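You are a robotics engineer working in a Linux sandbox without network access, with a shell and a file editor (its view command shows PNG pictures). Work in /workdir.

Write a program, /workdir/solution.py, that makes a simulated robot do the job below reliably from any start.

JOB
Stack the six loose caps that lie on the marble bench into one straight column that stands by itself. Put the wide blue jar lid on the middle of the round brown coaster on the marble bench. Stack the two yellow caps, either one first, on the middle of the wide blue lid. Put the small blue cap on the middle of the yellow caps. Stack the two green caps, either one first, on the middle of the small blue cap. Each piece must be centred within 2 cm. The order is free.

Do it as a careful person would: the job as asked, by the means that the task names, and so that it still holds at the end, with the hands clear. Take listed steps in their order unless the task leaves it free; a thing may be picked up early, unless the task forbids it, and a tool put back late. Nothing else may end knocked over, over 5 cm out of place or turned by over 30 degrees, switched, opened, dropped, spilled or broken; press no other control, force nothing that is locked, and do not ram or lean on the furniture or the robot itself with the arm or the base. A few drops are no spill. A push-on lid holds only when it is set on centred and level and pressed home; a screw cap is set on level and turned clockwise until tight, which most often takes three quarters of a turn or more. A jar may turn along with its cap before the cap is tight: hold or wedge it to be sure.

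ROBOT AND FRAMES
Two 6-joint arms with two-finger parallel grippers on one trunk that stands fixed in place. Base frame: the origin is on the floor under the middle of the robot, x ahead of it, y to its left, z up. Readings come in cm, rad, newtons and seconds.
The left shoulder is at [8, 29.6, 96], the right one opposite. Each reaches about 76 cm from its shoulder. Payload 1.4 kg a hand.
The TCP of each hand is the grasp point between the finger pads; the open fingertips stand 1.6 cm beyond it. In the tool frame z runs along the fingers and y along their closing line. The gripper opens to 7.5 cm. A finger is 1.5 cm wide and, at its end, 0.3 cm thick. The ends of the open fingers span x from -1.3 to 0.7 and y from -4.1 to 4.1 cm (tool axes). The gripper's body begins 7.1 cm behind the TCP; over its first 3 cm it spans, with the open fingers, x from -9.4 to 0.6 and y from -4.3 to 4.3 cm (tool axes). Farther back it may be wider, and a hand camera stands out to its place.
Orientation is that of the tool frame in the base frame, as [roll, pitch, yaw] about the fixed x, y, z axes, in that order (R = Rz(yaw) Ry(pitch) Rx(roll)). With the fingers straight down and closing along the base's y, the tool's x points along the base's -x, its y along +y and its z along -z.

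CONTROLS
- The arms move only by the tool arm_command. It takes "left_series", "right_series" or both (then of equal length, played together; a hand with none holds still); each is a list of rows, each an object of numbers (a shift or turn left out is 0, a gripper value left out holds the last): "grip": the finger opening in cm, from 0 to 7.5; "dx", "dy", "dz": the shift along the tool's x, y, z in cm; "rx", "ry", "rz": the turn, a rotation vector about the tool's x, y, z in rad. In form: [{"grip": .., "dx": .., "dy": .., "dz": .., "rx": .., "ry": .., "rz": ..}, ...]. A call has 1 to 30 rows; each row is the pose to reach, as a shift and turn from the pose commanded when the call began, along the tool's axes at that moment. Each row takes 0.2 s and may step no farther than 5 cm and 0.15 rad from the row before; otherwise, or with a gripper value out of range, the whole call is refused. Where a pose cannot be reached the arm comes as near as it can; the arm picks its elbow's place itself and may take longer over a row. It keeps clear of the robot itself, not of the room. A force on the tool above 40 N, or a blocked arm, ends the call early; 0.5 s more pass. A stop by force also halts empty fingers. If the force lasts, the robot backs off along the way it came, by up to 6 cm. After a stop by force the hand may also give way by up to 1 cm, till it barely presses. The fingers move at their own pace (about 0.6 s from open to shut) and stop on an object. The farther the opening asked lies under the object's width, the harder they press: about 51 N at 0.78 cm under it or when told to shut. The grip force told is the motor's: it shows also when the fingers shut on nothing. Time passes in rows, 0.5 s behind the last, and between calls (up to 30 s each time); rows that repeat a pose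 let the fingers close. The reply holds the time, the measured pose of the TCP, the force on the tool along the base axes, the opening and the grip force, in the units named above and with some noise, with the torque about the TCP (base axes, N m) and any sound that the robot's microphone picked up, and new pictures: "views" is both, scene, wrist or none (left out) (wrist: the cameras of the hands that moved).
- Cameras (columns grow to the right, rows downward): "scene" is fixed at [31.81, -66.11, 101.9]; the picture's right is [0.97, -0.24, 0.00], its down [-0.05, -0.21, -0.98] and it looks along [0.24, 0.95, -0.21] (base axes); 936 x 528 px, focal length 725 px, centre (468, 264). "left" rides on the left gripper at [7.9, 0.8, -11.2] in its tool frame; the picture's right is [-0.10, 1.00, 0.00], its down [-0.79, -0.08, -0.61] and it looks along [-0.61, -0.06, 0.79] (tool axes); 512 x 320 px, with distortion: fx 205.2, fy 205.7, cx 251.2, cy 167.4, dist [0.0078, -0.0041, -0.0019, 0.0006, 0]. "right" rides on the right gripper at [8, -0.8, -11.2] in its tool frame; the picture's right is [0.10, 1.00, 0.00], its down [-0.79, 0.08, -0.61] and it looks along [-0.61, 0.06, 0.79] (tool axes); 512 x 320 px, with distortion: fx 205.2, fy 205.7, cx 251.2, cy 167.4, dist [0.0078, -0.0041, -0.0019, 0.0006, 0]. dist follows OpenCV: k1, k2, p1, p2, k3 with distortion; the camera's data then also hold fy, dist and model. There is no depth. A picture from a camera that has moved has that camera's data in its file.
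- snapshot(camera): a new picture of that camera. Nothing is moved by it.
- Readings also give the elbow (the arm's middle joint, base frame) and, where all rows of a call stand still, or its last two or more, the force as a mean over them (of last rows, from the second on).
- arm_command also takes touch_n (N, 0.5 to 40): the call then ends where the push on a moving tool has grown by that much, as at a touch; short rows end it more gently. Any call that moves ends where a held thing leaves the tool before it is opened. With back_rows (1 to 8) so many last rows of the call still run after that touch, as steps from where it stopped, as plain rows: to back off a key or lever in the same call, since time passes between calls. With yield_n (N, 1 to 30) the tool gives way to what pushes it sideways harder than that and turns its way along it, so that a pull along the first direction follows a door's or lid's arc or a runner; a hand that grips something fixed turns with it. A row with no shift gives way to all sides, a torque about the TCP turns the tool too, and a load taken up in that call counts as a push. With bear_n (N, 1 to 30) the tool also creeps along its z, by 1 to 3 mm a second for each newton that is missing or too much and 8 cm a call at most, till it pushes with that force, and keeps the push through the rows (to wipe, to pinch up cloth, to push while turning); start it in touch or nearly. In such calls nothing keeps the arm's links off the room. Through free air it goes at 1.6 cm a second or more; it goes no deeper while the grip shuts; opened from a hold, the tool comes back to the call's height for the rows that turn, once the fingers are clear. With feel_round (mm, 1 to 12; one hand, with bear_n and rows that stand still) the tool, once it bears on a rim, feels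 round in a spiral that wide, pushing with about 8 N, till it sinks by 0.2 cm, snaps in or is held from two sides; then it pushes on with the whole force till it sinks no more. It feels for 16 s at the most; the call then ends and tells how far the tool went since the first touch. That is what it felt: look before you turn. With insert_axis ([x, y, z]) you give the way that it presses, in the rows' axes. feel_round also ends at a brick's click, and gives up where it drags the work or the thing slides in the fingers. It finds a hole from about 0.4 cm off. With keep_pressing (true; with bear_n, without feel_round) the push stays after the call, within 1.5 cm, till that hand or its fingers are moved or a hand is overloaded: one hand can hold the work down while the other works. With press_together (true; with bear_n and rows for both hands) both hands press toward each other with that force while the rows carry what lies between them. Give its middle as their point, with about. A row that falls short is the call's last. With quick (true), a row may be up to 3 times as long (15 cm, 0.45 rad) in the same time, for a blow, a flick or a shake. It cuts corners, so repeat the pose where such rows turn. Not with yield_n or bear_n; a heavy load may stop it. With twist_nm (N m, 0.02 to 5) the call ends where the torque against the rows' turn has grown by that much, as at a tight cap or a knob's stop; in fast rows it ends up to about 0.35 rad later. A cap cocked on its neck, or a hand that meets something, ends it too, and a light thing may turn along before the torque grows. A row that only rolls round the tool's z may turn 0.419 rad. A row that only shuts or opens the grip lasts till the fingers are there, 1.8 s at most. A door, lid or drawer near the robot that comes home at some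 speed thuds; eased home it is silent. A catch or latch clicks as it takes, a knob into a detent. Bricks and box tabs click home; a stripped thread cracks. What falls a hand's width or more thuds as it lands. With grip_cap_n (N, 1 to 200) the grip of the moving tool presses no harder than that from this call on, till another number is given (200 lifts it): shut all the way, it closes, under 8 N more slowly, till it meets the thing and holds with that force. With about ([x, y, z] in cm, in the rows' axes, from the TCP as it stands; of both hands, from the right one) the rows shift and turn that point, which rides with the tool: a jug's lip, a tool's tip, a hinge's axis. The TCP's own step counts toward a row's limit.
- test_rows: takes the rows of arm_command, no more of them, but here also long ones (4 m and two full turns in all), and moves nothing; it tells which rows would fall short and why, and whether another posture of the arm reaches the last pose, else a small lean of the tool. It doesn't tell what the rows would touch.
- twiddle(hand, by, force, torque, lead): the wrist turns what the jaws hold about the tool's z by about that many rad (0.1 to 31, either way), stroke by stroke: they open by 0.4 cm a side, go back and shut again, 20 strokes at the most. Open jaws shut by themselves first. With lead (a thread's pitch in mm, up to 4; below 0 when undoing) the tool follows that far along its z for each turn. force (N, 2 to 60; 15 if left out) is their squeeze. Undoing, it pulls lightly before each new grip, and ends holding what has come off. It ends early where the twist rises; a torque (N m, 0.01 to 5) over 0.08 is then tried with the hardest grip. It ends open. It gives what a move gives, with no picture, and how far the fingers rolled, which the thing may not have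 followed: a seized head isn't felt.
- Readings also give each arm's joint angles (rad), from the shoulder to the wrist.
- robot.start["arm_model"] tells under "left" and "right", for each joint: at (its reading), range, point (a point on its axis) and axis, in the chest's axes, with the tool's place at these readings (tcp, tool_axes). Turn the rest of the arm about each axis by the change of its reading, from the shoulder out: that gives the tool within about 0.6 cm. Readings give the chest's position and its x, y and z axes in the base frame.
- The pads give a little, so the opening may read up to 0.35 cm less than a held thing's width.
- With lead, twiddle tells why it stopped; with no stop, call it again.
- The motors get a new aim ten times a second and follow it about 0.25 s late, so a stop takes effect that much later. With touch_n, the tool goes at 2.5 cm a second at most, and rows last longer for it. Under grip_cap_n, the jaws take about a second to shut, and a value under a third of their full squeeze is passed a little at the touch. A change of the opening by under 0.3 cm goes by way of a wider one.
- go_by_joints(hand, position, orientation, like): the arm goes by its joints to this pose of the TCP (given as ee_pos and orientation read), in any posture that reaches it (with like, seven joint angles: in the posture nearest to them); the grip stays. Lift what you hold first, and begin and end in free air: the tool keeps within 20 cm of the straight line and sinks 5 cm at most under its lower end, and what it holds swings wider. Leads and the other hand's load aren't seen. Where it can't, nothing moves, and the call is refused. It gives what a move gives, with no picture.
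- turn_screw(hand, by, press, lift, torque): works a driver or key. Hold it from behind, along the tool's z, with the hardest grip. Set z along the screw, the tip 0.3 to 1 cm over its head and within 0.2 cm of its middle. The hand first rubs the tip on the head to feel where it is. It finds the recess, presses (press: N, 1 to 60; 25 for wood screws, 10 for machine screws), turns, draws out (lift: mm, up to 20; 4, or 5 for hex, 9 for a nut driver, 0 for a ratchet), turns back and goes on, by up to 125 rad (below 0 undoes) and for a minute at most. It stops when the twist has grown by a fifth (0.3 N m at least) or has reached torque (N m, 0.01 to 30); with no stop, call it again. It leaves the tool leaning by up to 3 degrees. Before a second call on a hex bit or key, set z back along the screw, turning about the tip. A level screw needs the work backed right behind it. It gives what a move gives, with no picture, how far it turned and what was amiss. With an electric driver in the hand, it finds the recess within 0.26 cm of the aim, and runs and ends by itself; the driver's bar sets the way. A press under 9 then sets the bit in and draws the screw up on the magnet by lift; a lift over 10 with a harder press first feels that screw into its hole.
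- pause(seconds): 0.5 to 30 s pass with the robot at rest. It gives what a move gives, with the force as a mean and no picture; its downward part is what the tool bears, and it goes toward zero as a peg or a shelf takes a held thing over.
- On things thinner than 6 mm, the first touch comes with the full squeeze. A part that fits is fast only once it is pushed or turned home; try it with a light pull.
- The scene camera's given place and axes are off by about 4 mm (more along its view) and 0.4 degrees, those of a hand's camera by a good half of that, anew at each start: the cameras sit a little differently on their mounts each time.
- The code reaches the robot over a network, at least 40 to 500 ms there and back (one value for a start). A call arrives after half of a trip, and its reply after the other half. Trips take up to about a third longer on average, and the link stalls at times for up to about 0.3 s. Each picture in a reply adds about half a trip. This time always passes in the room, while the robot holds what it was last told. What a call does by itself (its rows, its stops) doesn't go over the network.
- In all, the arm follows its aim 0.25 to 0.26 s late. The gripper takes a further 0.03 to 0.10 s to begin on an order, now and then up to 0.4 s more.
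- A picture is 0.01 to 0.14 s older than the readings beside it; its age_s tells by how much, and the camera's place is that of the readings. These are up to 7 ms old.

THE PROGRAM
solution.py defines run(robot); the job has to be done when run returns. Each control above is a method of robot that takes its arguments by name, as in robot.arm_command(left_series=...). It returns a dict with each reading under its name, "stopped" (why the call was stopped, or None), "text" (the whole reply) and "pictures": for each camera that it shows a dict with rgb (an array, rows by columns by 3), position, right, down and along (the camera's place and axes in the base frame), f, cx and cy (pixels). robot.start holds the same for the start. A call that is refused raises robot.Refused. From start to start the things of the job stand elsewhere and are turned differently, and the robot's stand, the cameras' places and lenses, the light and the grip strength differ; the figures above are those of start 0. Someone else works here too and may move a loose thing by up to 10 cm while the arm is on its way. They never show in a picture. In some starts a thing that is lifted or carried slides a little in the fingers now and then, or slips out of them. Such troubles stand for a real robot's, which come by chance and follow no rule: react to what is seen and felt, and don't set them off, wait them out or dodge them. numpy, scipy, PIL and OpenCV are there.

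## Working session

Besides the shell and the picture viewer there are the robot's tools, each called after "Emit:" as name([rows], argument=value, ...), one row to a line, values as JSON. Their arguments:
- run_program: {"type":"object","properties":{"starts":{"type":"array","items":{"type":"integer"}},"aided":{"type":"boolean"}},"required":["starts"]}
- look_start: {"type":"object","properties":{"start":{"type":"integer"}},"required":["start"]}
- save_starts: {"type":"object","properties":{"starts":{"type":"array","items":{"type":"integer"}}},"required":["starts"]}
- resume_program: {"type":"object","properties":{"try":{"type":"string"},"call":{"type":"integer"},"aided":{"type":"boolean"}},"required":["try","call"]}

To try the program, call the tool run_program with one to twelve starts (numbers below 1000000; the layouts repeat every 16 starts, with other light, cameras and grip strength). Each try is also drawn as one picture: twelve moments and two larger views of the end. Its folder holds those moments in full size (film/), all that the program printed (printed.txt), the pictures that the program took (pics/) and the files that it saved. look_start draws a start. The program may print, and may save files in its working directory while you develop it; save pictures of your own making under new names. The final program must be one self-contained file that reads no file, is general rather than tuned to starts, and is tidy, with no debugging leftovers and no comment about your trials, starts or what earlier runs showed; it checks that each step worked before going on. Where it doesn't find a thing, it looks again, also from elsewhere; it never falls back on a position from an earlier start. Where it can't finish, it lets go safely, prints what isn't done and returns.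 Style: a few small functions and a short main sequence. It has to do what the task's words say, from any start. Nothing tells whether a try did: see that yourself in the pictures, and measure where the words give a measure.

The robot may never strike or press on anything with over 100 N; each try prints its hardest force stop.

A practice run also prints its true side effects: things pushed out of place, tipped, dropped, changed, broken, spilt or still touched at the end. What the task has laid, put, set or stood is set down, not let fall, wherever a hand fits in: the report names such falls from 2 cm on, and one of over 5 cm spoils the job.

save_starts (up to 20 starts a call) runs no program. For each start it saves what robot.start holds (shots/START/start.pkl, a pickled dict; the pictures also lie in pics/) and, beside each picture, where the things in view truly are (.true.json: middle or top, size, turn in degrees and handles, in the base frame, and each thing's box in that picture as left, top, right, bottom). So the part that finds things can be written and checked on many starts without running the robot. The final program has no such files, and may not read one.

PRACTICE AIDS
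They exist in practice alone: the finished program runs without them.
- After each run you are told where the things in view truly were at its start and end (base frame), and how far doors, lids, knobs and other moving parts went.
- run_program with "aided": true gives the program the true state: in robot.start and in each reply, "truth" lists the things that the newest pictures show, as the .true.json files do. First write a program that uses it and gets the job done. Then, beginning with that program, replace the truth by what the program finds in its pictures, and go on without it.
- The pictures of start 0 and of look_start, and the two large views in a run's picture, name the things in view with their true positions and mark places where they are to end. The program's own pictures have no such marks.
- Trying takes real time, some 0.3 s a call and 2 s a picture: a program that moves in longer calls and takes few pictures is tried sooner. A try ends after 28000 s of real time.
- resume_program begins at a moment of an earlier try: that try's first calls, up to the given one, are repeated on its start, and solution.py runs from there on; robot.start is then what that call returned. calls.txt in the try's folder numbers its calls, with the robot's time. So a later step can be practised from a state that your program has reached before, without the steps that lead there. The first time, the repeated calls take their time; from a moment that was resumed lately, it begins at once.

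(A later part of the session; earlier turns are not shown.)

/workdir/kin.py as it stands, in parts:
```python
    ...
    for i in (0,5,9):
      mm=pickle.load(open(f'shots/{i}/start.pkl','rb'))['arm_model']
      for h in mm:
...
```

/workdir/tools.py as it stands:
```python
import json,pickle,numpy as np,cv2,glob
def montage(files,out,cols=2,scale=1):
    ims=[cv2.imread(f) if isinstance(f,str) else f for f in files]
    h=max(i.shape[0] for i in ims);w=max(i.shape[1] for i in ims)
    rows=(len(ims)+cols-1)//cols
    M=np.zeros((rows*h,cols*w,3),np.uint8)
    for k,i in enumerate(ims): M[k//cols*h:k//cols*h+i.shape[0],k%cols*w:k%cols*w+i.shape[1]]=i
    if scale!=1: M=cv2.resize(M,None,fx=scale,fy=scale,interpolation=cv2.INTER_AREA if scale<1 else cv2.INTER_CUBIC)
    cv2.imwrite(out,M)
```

Emit:
run_program(starts=[0], aided=true)

```text
start 0: the program ran to its end; ended at 98 s after 61 calls; force stops 0; side effects: none; picture: runs/002_start0/film.png
truly, at the start (base frame, cm): lid middle [53.0, 20.0, 73.3], turned -90.0 degrees; coaster middle [73.2, 6.7, 72.3], turned 91.0 degrees; lid middle [65.0, 20.0, 72.6], turned -90.0 degrees; lid middle [50.0, 9.0, 72.6], turned -90.0 degrees; lid middle [65.0, -10.0, 72.6], turned -90.0 degrees; lid middle [50.0, -2.0, 72.5], turned -90.0 degrees; lid middle [55.0, -10.0, 72.5], turned -90.0 degrees
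truly, at the end (base frame, cm): lid middle [53.0, 20.0, 73.3], turned -90.0 degrees; coaster middle [73.2, 6.7, 72.3], turned 91.0 degrees; lid middle [65.0, 20.0, 72.6], turned -90.0 degrees; lid middle [50.0, 9.0, 72.6], turned -90.0 degrees; lid middle [65.0, -10.0, 72.6], turned -90.0 degrees; lid middle [50.0, -2.0, 72.5], turned -90.0 degrees; lid middle [55.0, -10.0, 72.5], turned -90.0 degrees
truly, parts that move: top chest drawer slides from 0 (shut) to 343 (open) mm: 0 at the start, 0 to 0 on the way, 0 at the end; left low cupboard door turns from 0 (shut) to 108 (open) degrees: 0 at the start, 0 to 0 on the way, 0 at the end
07 -0.01  0.16] F [-2.0, 0.7, 0.2] q [0.393, 0.614, 0.0, 1.761, -0.019, 1.574, 0.005] w 7.51 None
step left t 66.5 cmd [54.8 10.  84. ] err [-0.1  -0.05  0.27] [-0.2  -0.33  0.16] F [-5.2, 0.9, 1.2] q [0.391, 0.614, 0.0, 1.752, -0.016, 1.574, 0.005] w 7.51 None
step left t 67.7 cmd [55. 10. 84.] err [-0.09 -0.11  0.38] [-0.36 -0.51  0.14] F [-4.7, 1.1, 1.0] q [0.391, 0.618, 0.0, 1.742, -0.014, 1.574, 0.005] w 7.51 None
 left t 71.2 cmd [37.07 38.73 94.41] err [-0.12 -0.1   0.14] [-0.35 -0.57  0.29] F [-4.4, -1.4, -3.4] q [-0.244, 0.337, 0.0, 1.562, 1.22, 1.56, -0.239] w 7.51 None
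 right t 73.6 cmd [ 42. -12.  90.] err [-0.17  0.05  0.15] [-0.09 -0.01 -0.08] F [-7.9, -2.5, -1.2] q [0.468, 0.534, 0.0, 1.443, 0.991, 1.574, 0.005] w 7.51 None
 right t 75.5 cmd [ 45. -12.  84.] err [-0.02  0.16 -0.34] [-0.27  0.53  0.06] F [1.2, 1.9, -0.6] q [0.436, 0.504, 0.0, 1.789, 0.422, 1.573, 0.003] w 7.51 None
 right t 77.3 cmd [ 48. -12.  80.] err [-0.31  0.07  0.28] [-0.15  0.14  0.06] F [-4.8, -1.7, 0.3] q [0.41, 0.642, 0.0, 1.719, 0.346, 1.573, 0.002] w 7.51 None
 right t 79.5 cmd [50. -5. 82.] err [-0.03 -0.13 -0.45] [-0.13  0.61 -0.34] F [1.7, 0.9, -1.2] q [0.515, 0.613, 0.0, 1.874, -0.12, 1.571, 0.005] w 7.51 None
 right t 81.4 cmd [55. -0. 82.] err [ 0.04 -0.04  0.49] [ 0.51 -0.4  -0.28] F [-4.3, -2.7, 1.2] q [0.546, 0.806, 0.0, 1.492, 0.045, 1.569, 0.003] w 7.51 None
 right t 83.2 cmd [60. -0. 82.] err [-0.27  0.11  0.39] [0.01 0.24 0.02] F [-2.5, -1.0, 1.8] q [0.511, 0.915, 0.0, 1.367, -0.044, 1.573, 0.003] w 7.51 None
 right t 85.2 cmd [68. -6. 82.] err [-0.11  0.06  0.48] [ 0.09 -0.28 -0.01] F [-5.9, -2.3, 1.2] q [0.372, 1.072, 0.0, 1.124, -0.052, 1.573, 0.002] w 7.51 None
 right t 87.9 cmd [50.  2. 80.] err [ 0.   -0.15 -0.62] [-0.65  0.99  0.23] F [2.9, 1.7, -0.4] q [0.625, 0.754, 0.0, 1.81, -0.311, 1.564, -0.003] w 7.51 None
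 right t 90.0 cmd [45. -8. 79.] err [-0.12  0.03 -0.49] [-0.61  0.81  0.12] F [2.6, 2.5, -3.5] q [0.517, 0.545, 0.0, 2.29, -0.583, 1.573, -0.002] w 7.51 None
 right t 92.0 cmd [ 42. -10.  84.] err [0.16 0.22 0.  ] [ 0.13 -0.48  0.21] F [2.3, 1.5, -2.0] q [0.511, 0.265, 0.0, 2.424, -0.464, 1.574, -0.002] w 7.51 None
 right t 94.7 cmd [ 42. -10.  84.] err [-0.14  0.02  0.21] [ 0.12 -0.4   0.23] F [-4.5, -2.2, 0.3] q [0.51, 0.548, 0.0, 1.669, 0.654, 1.571, -0.003] w 7.51 None
 right t 97.6 cmd [ 31.24 -26.77  95.27] err [ 0.01  0.02 -0.26] [-0.17  0.29  0.24] F [2.9, 1.4, 0.1] q [0.106, 0.112, 0.0, 1.827, 1.208, 1.564, 0.103] w 7.51 None
```

```bash
cd /workdir; ls runs/002_start0; head -72 runs/002_start0/printed.txt | cut -c1-170 | sed 's/ w 7.51 None//'; python3 -c "
from tools import *
L=pickle.load(open('runs/002_start0/log.pkl','rb'))
print(L[0]['r'].keys()); print(L[0]['r']['truth'])
montage([l['r']['pictures']['left']['rgb'][...,::-1] for l in L[:11]],'v/a.png',3)
" | cut -c1-900
```

```text
calls.txt
film
film.png
log.pkl
pics
printed.txt
solution.py
 left t 2.0 cmd [42. 12. 90.] err [-0.13  0.21  0.14] [0.12 0.04 0.36] F [-5.3, 2.8, -0.3] q [0.461, 0.532, 0.0, 1.445, 0.991, 1.574, 0.005]
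 left t 3.9 cmd [45. 12. 84.] err [-0.09 -0.09 -0.41] [ 0.47  0.56 -0.27] F [3.3, -2.0, -1.6] q [0.436, 0.504, 0.0, 1.794, 0.417, 1.574, -0.002]
 left t 5.7 cmd [48. 12. 80.] err [-0.29  0.02  0.22] [ 0.1   0.16 -0.2 ] F [-3.4, 0.8, 1.2] q [0.407, 0.644, 0.0, 1.719, 0.346, 1.569, -0.002]
 left t 7.8 cmd [50.  5. 82.] err [-0.05  0.25 -0.66] [0.55 0.84 0.3 ] F [3.0, -1.8, -1.8] q [0.513, 0.618, 0.0, 1.871, -0.115, 1.573, 0.0]
 left t 9.8 cmd [55.  0. 82.] err [0.05 0.09 0.37] [-0.38 -0.75  0.22] F [-5.1, 3.5, 1.8] q [0.548, 0.808, 0.0, 1.497, 0.038, 1.574, 0.002]
 left t 11.5 cmd [60.  0. 82.] err [-0.18 -0.12  0.41] [ 0.15  0.02 -0.15] F [-7.2, 3.4, 0.9] q [0.511, 0.916, 0.0, 1.361, -0.042, 1.573, -0.002]
 left t 13.7 cmd [68.  8. 82.] err [-0.11 -0.08  0.46] [ 0.16 -0.25 -0.3 ] F [-7.0, 1.9, 1.7] q [0.342, 1.042, 0.0, 1.182, -0.08, 1.569, -0.005]
 left t 16.5 cmd [50. -2. 80.] err [ 0.01  0.22 -0.87] [0.61 0.94 0.23] F [3.5, -3.7, -2.0] q [0.625, 0.759, 0.0, 1.815, -0.323, 1.569, 0.0]
 left t 18.6 cmd [45.  8. 79.] err [-0.04 -0.14 -0.56] [ 0.28  0.54 -0.2 ] F [2.2, -2.1, -2.6] q [0.517, 0.55, 0.0, 2.292, -0.597, 1.571, 0.0]
 left t 20.6 cmd [42. 10. 84.] err [ 0.15 -0.29 -0.2 ] [ 0.22 -0.02 -0.12] F [3.1, -2.8, -2.2] q [0.513, 0.271, 0.0, 2.414, -0.45, 1.576, 0.0]
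 left t 23.4 cmd [42. 10. 84.] err [-0.17 -0.2   0.22] [-0.49 -0.46 -0.2 ] F [-6.4, 3.6, -0.6] q [0.511, 0.546, 0.0, 1.67, 0.651, 1.567, 0.002]
time_s: 23.4
left_ee_pos: [41.83, 9.8, 84.22]
left_orientation: [-3.138, 0.273, 2.632]
left_ft_force: [-6.4, 3.6, -0.6]
left_torque: [-0.06, -0.03, -0.04]
left_grip_width: 7.51
left_finger_force: 0.0
left_joint angles: [0.511, 0.546, 0.0, 1.67, 0.651, 1.567, 0.002]
left_elbow: [19.7, 22.31, 118.5]
right_ee_pos: [31.25, -11.78, 95.27]
right_orientation: [3.133, 0.0, 3.14]
right_ft_force: [-1.1, -0.9, -0.6]
right_torque: [0.02, -0.02, -0.01]
right_grip_width: 7.51
right_finger_force: 0.0
right_joint angles: [0.548, 0.29, 0.0, 1.602, 1.246, 1.564, 0.548]
right_elbow: [14.08, -24.99, 121.31]
left joints allow a turn about the tool's z of: [2.094, -2.094]
chest position: [-0.01, -0.0, 95.99]
chest axes: [[1.0, 0.0, 0.0], [0.0, 1.0, 0.0], [0.0, 0.0, 1.0]]
 left t 25.9 cmd [55. 10. 84.] err [ 0.   -0.13  0.62] [ 0.08 -0.5  -0.42] F [-2.6, 0.4, 1.3] q [0.391, 0.618, 0.0, 1.731, 0.002, 1.573, -0.005]
step left t 27.1 cmd [55.  10.  83.8] err [ 0.05 -0.09  0.67] [ 0.08 -0.5  -0.31] F [-1.2, 0.0, 1.2] q [0.389, 0.621, 0.0, 1.731, -0.002, 1.571, -0.007]
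step left t 28.2 cmd [55.  10.  83.6] err [ 0.09 -0.14  0.67] [ 0.08 -0.5  -0.31] F [-0.5, 0.3, 1.8] q [0.389, 0.627, 0.0, 1.731, -0.009, 1.571, -0.007]
step left t 29.3 cmd [55.  10.  83.4] err [ 0.1  -0.09  0.64] [ 0.08 -0.5  -0.31] F [-0.7, 0.6, 2.6] q [0.389, 0.632, 0.0, 1.731, -0.014, 1.571, -0.007]
step left t 30.5 cmd [55.  10.  83.2] err [ 0.12 -0.13  0.67] [ 0.06 -0.56 -0.31] F [0.4, 0.3, 1.1] q [0.389, 0.635, 0.0, 1.737, -0.023, 1.571, -0.005]
step left t 31.6 cmd [55. 10. 83.] err [ 0.12 -0.11  0.73] [ 0.06 -0.56 -0.31] F [-0.4, -1.1, 2.5] q [0.389, 0.639, 0.0, 1.738, -0.03, 1.571, -0.005]
step left t 32.8 cmd [55.  10.  82.8] err [ 0.15 -0.12  0.7 ] [ 0.06 -0.56 -0.31] F [0.6, -0.6, 3.0] q [0.389, 0.644, 0.0, 1.738, -0.035, 1.571, -0.005]
step left t 33.9 cmd [55. 10. 83.] err [ 0.15 -0.12  0.51] [ 0.06 -0.56 -0.31] F [-0.5, 0.0, 1.6] q [0.389, 0.642, 0.0, 1.738, -0.033, 1.571, -0.005]
step left t 35.0 cmd [55.  10.  83.2] err [ 0.14 -0.11  0.32] [ 0.06 -0.56 -0.31] F [-1.5, -0.7, 1.2] q [0.389, 0.642, 0.0, 1.738, -0.033, 1.571, -0.005]
step left t 36.1 cmd [55.  10.  83.4] err [ 0.11 -0.09  0.12] [ 0.1  -0.45 -0.31] F [-0.6, -0.2, 0.1] q [0.389, 0.642, 0.0, 1.738, -0.031, 1.571, -0.005]
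step left t 37.2 cmd [55.  10.  83.6] err [ 0.08 -0.06 -0.1 ] [ 0.17 -0.29 -0.31] F [0.4, -1.3, -0.5] q [0.389, 0.642, 0.0, 1.738, -0.028, 1.571, -0.005]
step left t 38.4 cmd [55.  10.  83.8] err [-0.09 -0.02 -0.38] [ 0.4   0.17 -0.16] F [-2.0, 0.0, -1.4] q [0.389, 0.641, 0.0, 1.738, -0.019, 1.573, -0.005]
step left t 39.6 cmd [55. 10. 84.] err [-0.21  0.03 -0.67] [ 0.56  0.54 -0.21] F [-0.3, 0.8, -1.4] q [0.389, 0.641, 0.0, 1.738, -0.01, 1.571, -0.005]
step left t 40.8 cmd [55.   9.8 84. ] err [-0.23  0.12 -0.63] [ 0.44  0.46 -0.29] F [-2.3, 0.6, -1.2] q [0.391, 0.641, 0.0, 1.737, -0.01, 1.573, -0.003]
step left t 42.0 cmd [55.   9.6 84. ] err [-0.18  0.19 -0.49] [ 0.32  0.39 -0.26] F [-1.9, 0.3, -1.1] q [0.393, 0.641, 0.0, 1.731, -0.009, 1.573, -0.002]
step left t 43.2 cmd [55.   9.4 84. ] err [-0.1   0.24 -0.36] [ 0.12  0.35 -0.2 ] F [-2.3, 1.5, -1.0] q [0.396, 0.642, 0.0, 1.726, -0.005, 1.574, 0.003]
step left t 44.4 cmd [55.   9.2 84. ] err [-0.13  0.22 -0.32] [ 0.1   0.29 -0.19] F [-2.5, 1.1, -1.5] q [0.4, 0.642, 0.0, 1.724, -0.005, 1.576, 0.005]
step left t 45.5 cmd [55.  9. 84.] err [-0.12  0.16 -0.17] [-0.03  0.1  -0.24] F [-2.2, 1.6, -0.6] q [0.405, 0.642, 0.0, 1.721, -0.005, 1.58, 0.009]
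step left t 46.6 cmd [55.   8.8 84. ] err [0.01 0.21 0.01] [-0.09 -0.06 -0.3 ] F [-3.2, 2.2, -0.6] q [0.407, 0.642, 0.0, 1.714, -0.002, 1.581, 0.01]
step left t 47.8 cmd [55.  9. 84.] err [0.03 0.04 0.02] [-0.14 -0.17 -0.24] F [-1.5, 0.5, -0.2] q [0.407, 0.642, 0.0, 1.714, -0.002, 1.58, 0.01]
step left t 49.0 cmd [55.   9.2 84. ] err [ 0.08 -0.    0.04] [-0.14 -0.17 -0.07] F [-1.7, 0.2, -0.6] q [0.403, 0.642, 0.0, 1.714, -0.002, 1.58, 0.01]
step left t 50.1 cmd [55.   9.4 84. ] err [ 0.09 -0.15  0.03] [-0.14 -0.17 -0.07] F [0.8, -0.7, -0.4] q [0.401, 0.642, 0.0, 1.714, -0.002, 1.58, 0.01]
step left t 51.2 cmd [55.   9.6 84. ] err [ 0.08 -0.22 -0.02] [-0.12 -0.11  0.05] F [2.0, -2.5, -0.3] q [0.4, 0.641, 0.0, 1.716, -0.002, 1.578, 0.01]
step left t 52.5 cmd [55.   9.8 84. ] err [ 0.03 -0.14 -0.2 ] [-0.06  0.24  0.02] F [3.3, -1.8, -0.2] q [0.394, 0.641, 0.0, 1.721, -0.002, 1.576, 0.007]
step left t 53.6 cmd [55. 10. 84.] err [-0.02 -0.19 -0.31] [0.02 0.45 0.08] F [3.1, -2.2, -1.5] q [0.391, 0.641, 0.0, 1.724, -0.002, 1.574, 0.005]
step left t 54.9 cmd [54.8 10.  84. ] err [-0.08 -0.06 -0.59] [0.25 0.79 0.16] F [1.8, -0.8, -0.9] q [0.391, 0.641, 0.0, 1.733, -0.003, 1.574, 0.005]
step left t 56.0 cmd [54.6 10.  84. ] err [-0.15 -0.02 -0.77] [0.36 1.05 0.16] F [3.4, -1.1, -0.9] q [0.393, 0.637, 0.0, 1.744, -0.007, 1.574, 0.007]
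step left t 57.2 cmd [54.4 10.  84. ] err [-0.07  0.04 -0.77] [0.36 1.05 0.16] F [4.4, -2.1, -1.6] q [0.393, 0.632, 0.0, 1.754, -0.01, 1.574, 0.007]
step left t 58.5 cmd [54.2 10.  84. ] err [-0.07  0.04 -0.67] [0.32 0.95 0.05] F [4.6, -2.3, -0.9] q [0.394, 0.625, 0.0, 1.763, -0.012, 1.574, 0.007]
step left t 59.6 cmd [54. 10. 84.] err [-0.15  0.03 -0.7 ] [ 0.36  1.05 -0.07] F [7.6, -3.2, -1.9] q [0.396, 0.618, 0.0, 1.775, -0.017, 1.576, 0.007]
step left t 60.8 cmd [53.8 10.  84. ] err [-0.09  0.08 -0.75] [ 0.36  1.05 -0.07] F [5.2, -2.0, -0.9] q [0.396, 0.613, 0.0, 1.784, -0.021, 1.576, 0.007]
step left t 61.9 cmd [54. 10. 84.] err [-0.26  0.16 -0.71] [0.36 1.05 0.05] F [1.4, -0.3, -1.6] q [0.394, 0.614, 0.0, 1.784, -0.021, 1.574, 0.007]
step left t 63.1 cmd [54.2 10.  84. ] err [-0.34  0.04 -0.57] [ 0.25  0.79 -0.01] F [-2.7, 0.5, -2.9] q [0.396, 0.613, 0.0, 1.778, -0.021, 1.576, 0.007]
step left t 64.3 cmd [54.4 10.  84. ] err [-0.24  0.08 -0.31] [0.1  0.42 0.1 ] F [-3.5, 1.7, 0.5] q [0.393, 0.614, 0.0, 1.772, -0.023, 1.574, 0.007]
step left t 65.4 cmd [54.6 10.  84. ] err [-0.16 -0.01  0.  ] [-0.07 -0.01  0.16] F [-2.0, 0.7, 0.2] q [0.393, 0.614, 0.0, 1.761, -0.019, 1.574, 0.005]
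step left t 66.5 cmd [54.8 10.  84. ] err [-0.1  -0.05  0.27] [-0.2  -0.33  0.16] F [-5.2, 0.9, 1.2] q [0.391, 0.614, 0.0, 1.752, -0.016, 1.574, 0.005]
step left t 67.7 cmd [55. 10. 84.] err [-0.09 -0.11  0.38] [-0.36 -0.51  0.14] F [-4.7, 1.1, 1.0] q [0.391, 0.618, 0.0, 1.742, -0.014, 1.574, 0.005]
 left t 71.2 cmd [37.07 38.73 94.41] err [-0.12 -0.1   0.14] [-0.35 -0.57  0.29] F [-4.4, -1.4, -3.4] q [-0.244, 0.337, 0.0, 1.562, 1.22, 1.56, -0.239]
 right t 73.6 cmd [ 42. -12.  90.] err [-0.17  0.05  0.15] [-0.09 -0.01 -0.08] F [-7.9, -2.5, -1.2] q [0.468, 0.534, 0.0, 1.443, 0.991, 1.574, 0.005]
 right t 75.5 cmd [ 45. -12.  84.] err [-0.02  0.16 -0.34] [-0.27  0.53  0.06] F [1.2, 1.9, -0.6] q [0.436, 0.504, 0.0, 1.789, 0.422, 1.573, 0.003]
 right t 77.3 cmd [ 48. -12.  80.] err [-0.31  0.07  0.28] [-0.15  0.14  0.06] F [-4.8, -1.7, 0.3] q [0.41, 0.642, 0.0, 1.719, 0.346, 1.573, 0.002]
dict_keys(['stopped', 'text', 'time_s', 'left_ee_pos', 'left_orientation', 'left_ft_force', 'left_torque', 'left_grip_width', 'left_finger_force', 'left_joint angles', 'left_elbow', 'right_ee_pos', 'right_orientation', 'right_ft_force', 'right_torque', 'right_grip_width', 'right_finger_force', 'right_joint angles', 'right_elbow', "left joints allow a turn about the tool's z of", 'chest position', 'chest axes', 'truth', 'pictures'])
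[{'name': 'lid', 'centre': [53.0, 20.0, 73.3], 'size': [6.6, 6.5, 2.6], 'yaw': -90.0, 'tilt': 0, 'foot_top_z': [72.0, 74.6]}, {'name': 'coaster', 'centre': [73.2, 6.7, 72.3], 'size': [10.0, 10.0, 0.6], 'yaw': 91.0, 'tilt': 0, 'foot_top_z': [72.0, 72.6]}, {'name': 'lid', 'centre': [65.0, 20.0, 72.6], 'size': [3.2, 3.2, 1.3], 'yaw': -90.0, 'tilt': 0, 'foot_top_z': [72.0, 73.3]}, {'name': 'lid', 'centre': [50.0, 9.0, 72.6], 'size': [3.2, 3.2, 1.3], 'yaw': -90.0, 'tilt': 0, 'foot_top_z': [72.0, 73.3]}, {'name': 'lid', 'centre': [65.0, -10.0, 72.6], 'size': [3.2, 3.2, 1.3], 'yaw': -90.0, 'tilt': 0, 'foot_top_z': [72.0, 73.3]}, {'name': 'lid', 'centre': [50.0, -2.0, 72.5], 'size': [2.7, 2.7, 1.1], 'yaw': -90.0, 'tilt': 0, 'foot_top_z': [72.0, 73.1]}, {'name': 'lid', 'centre': [55.0, -10.0, 72.5], 'size': [2.7, 2.7, 1.1], 'yaw': -90.0, 'tilt': 0, 'foot_top_z': [72.0, 73.1]}]
```

View /workdir/v/a.png

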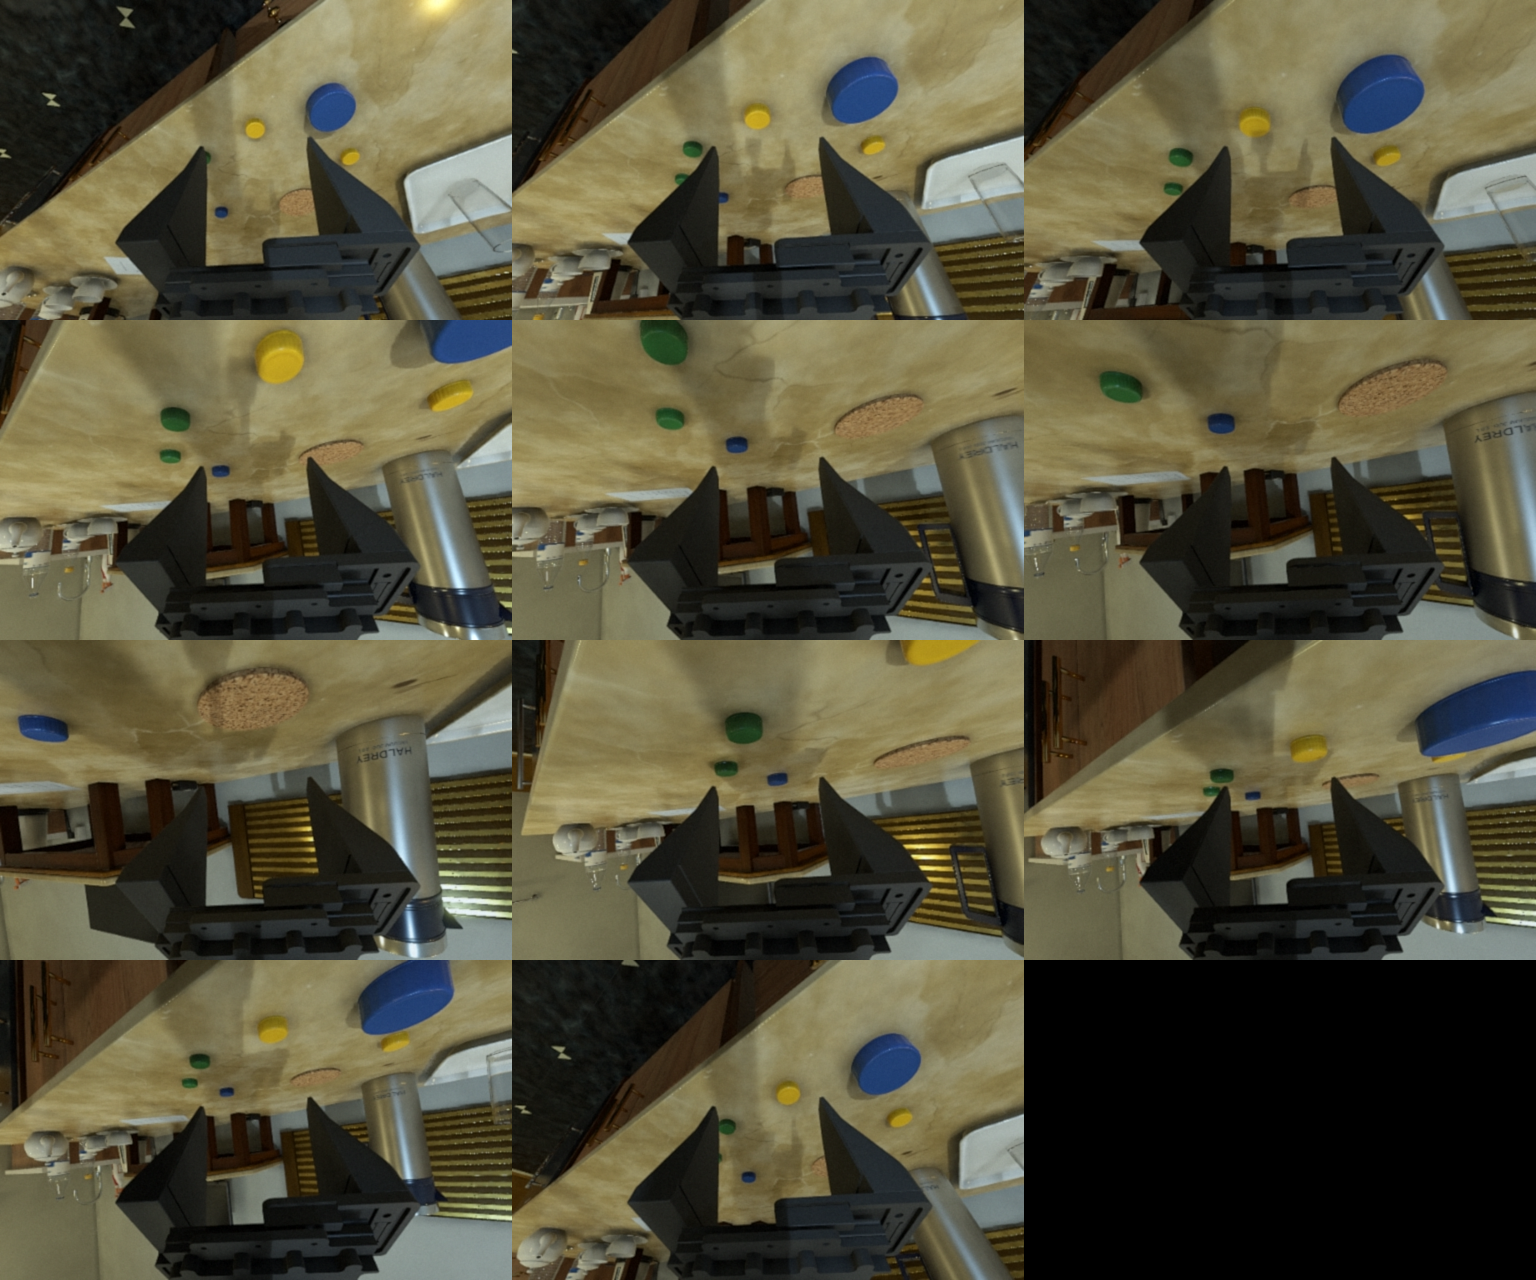

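```bash
cd /workdir; python3 -c "import matplotlib" ; cat > stats.py <<'E'
from tools import *
def proj(p,X):
    d=np.asarray(X)-p['position'];return np.stack([p['cx']+p['f']*(d@p['right'])/(d@p['along']),p['cy']+p['f']*(d@p['down'])/(d@p['along'])],-1)
names=['lid','cork','y','y','b','g','g']
col={'lid':(255,100,0),'cork':(0,0,255),'y':(0,255,255),'b':(255,200,0),'g':(0,255,0),'m':(160,160,160)}
P=np.zeros((900,1200,3),np.uint8);P2=P.copy()
def plot(P,px,c):
    l=np.log(px+6.);a=l[:,0]-l[:,1];b=l[:,2]-l[:,1]
    return a,b
for i in range(16):
    s=pickle.load(open(f'shots/{i}/start.pkl','rb'));p=s['pictures']['scene'];im=cv2.GaussianBlur(p['rgb'],(0,0),.8).astype(float)
    T=json.load(open(f'shots/{i}/pics/000_scene.true.json'))['things'][:7]
    M=np.zeros(im.shape[:2],np.uint8);c=np.array(T[0]['centre'])
    cv2.fillConvexPoly(M,proj(p,[c+d for d in ([-7,8,-1.3],[25,5,-1.3],[25,-33,-1.3],[-7,-33,-1.3])]).astype(np.int32),1)
    ms=[]
    for n,t in zip(names,T):
        b=t['box'];m=np.zeros_like(M);cv2.ellipse(m,((b[0]+b[2])//2,(b[1]+b[3])//2),(int((b[2]-b[0])*.36),int((b[3]-b[1])*.3)),0,0,360,1,-1);ms.append((n,m));M[b[1]-3:b[3]+3,b[0]-3:b[2]+3]=0
    med=np.median(im[M>0],0);print(i,med,[np.median(im[m>0],0).astype(int).tolist() for n,m in ms[:6]])
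    for n,m in [('m',M)]+ms:
        px=im[m>0];px=px[np.random.permutation(len(px))[:1500 if n=='m' else 300]]
        l=np.log(px+6.)-np.log(med+6);a=l[:,0]-l[:,1];b=l[:,2]-l[:,1]
        P[np.clip(450-a*400,0,899).astype(int),np.clip(600+b*300,0,1199).astype(int)]=col[n]
for k in np.arange(-2,2.1,.5):
    cv2.putText(P,str(k),(int(600+k*300),890),0,.5,(255,255,255));cv2.putText(P,str(k),(5,int(450-k*400)),0,.5,(255,255,255))
cv2.imwrite('v/a.png',P)
E
python3 stats.py
```

```text
0 [139. 119.  77.] [[32, 44, 59], [126, 92, 54], [129, 92, 9], [118, 84, 11], [37, 50, 72], [42, 62, 26]]
1 [140. 130.  88.] [[46, 74, 122], [125, 98, 59], [179, 149, 37], [151, 126, 44], [30, 46, 80], [35, 64, 32]]
2 [147. 123.  78.] [[47, 70, 110], [148, 107, 62], [193, 147, 27], [146, 107, 29], [37, 52, 80], [52, 77, 43]]
3 [145. 129.  83.] [[29, 38, 49], [150, 117, 71], [115, 84, 9], [135, 102, 14], [58, 74, 105], [38, 63, 26]]
4 [127. 112.  74.] [[25, 35, 55], [114, 86, 53], [124, 99, 18], [127, 99, 18], [31, 49, 85], [41, 69, 37]]
5 [149. 129.  89.] [[43, 61, 90], [124, 89, 52], [162, 121, 38], [143, 111, 48], [124, 160, 197], [76, 108, 105]]
6 [147. 131.  86.] [[31, 45, 65], [124, 93, 54], [143, 109, 21], [154, 122, 41], [50, 72, 114], [46, 77, 39]]
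7 [136. 120.  77.] [[27, 38, 52], [117, 87, 49], [110, 79, 9], [134, 101, 22], [42, 55, 74], [32, 53, 21]]
8 [123. 111.  71.] [[22, 29, 39], [125, 98, 58], [97, 71, 9], [110, 84, 15], [33, 58, 92], [33, 59, 28]]
9 [136. 118.  80.] [[25, 32, 47], [121, 90, 55], [131, 98, 18], [129, 96, 19], [44, 59, 91], [50, 75, 38]]
10 [136. 117.  74.] [[35, 59, 94], [142, 106, 62], [178, 141, 34], [171, 136, 39], [38, 62, 102], [52, 91, 58]]
11 [133. 114.  76.] [[29, 37, 51], [138, 103, 63], [124, 91, 16], [141, 106, 32], [39, 65, 106], [38, 59, 37]]
12 [122. 107.  69.] [[26, 39, 58], [110, 82, 48], [109, 80, 13], [116, 86, 16], [33, 55, 91], [36, 63, 34]]
13 [144. 122.  80.] [[50, 73, 109], [132, 94, 54], [164, 123, 34], [162, 122, 35], [41, 68, 115], [60, 100, 76]]
14 [141. 121.  78.] [[36, 59, 95], [129, 94, 55], [181, 142, 40], [174, 138, 47], [44, 70, 113], [56, 85, 65]]
15 [147. 128.  87.] [[30, 42, 58], [155, 117, 74], [147, 109, 26], [146, 108, 30], [43, 70, 117], [47, 75, 45]]Traceback (most recent call last):
  File "<string>", line 1, in <module>
    import matplotlib
ModuleNotFoundError: No module named 'matplotlib'
```

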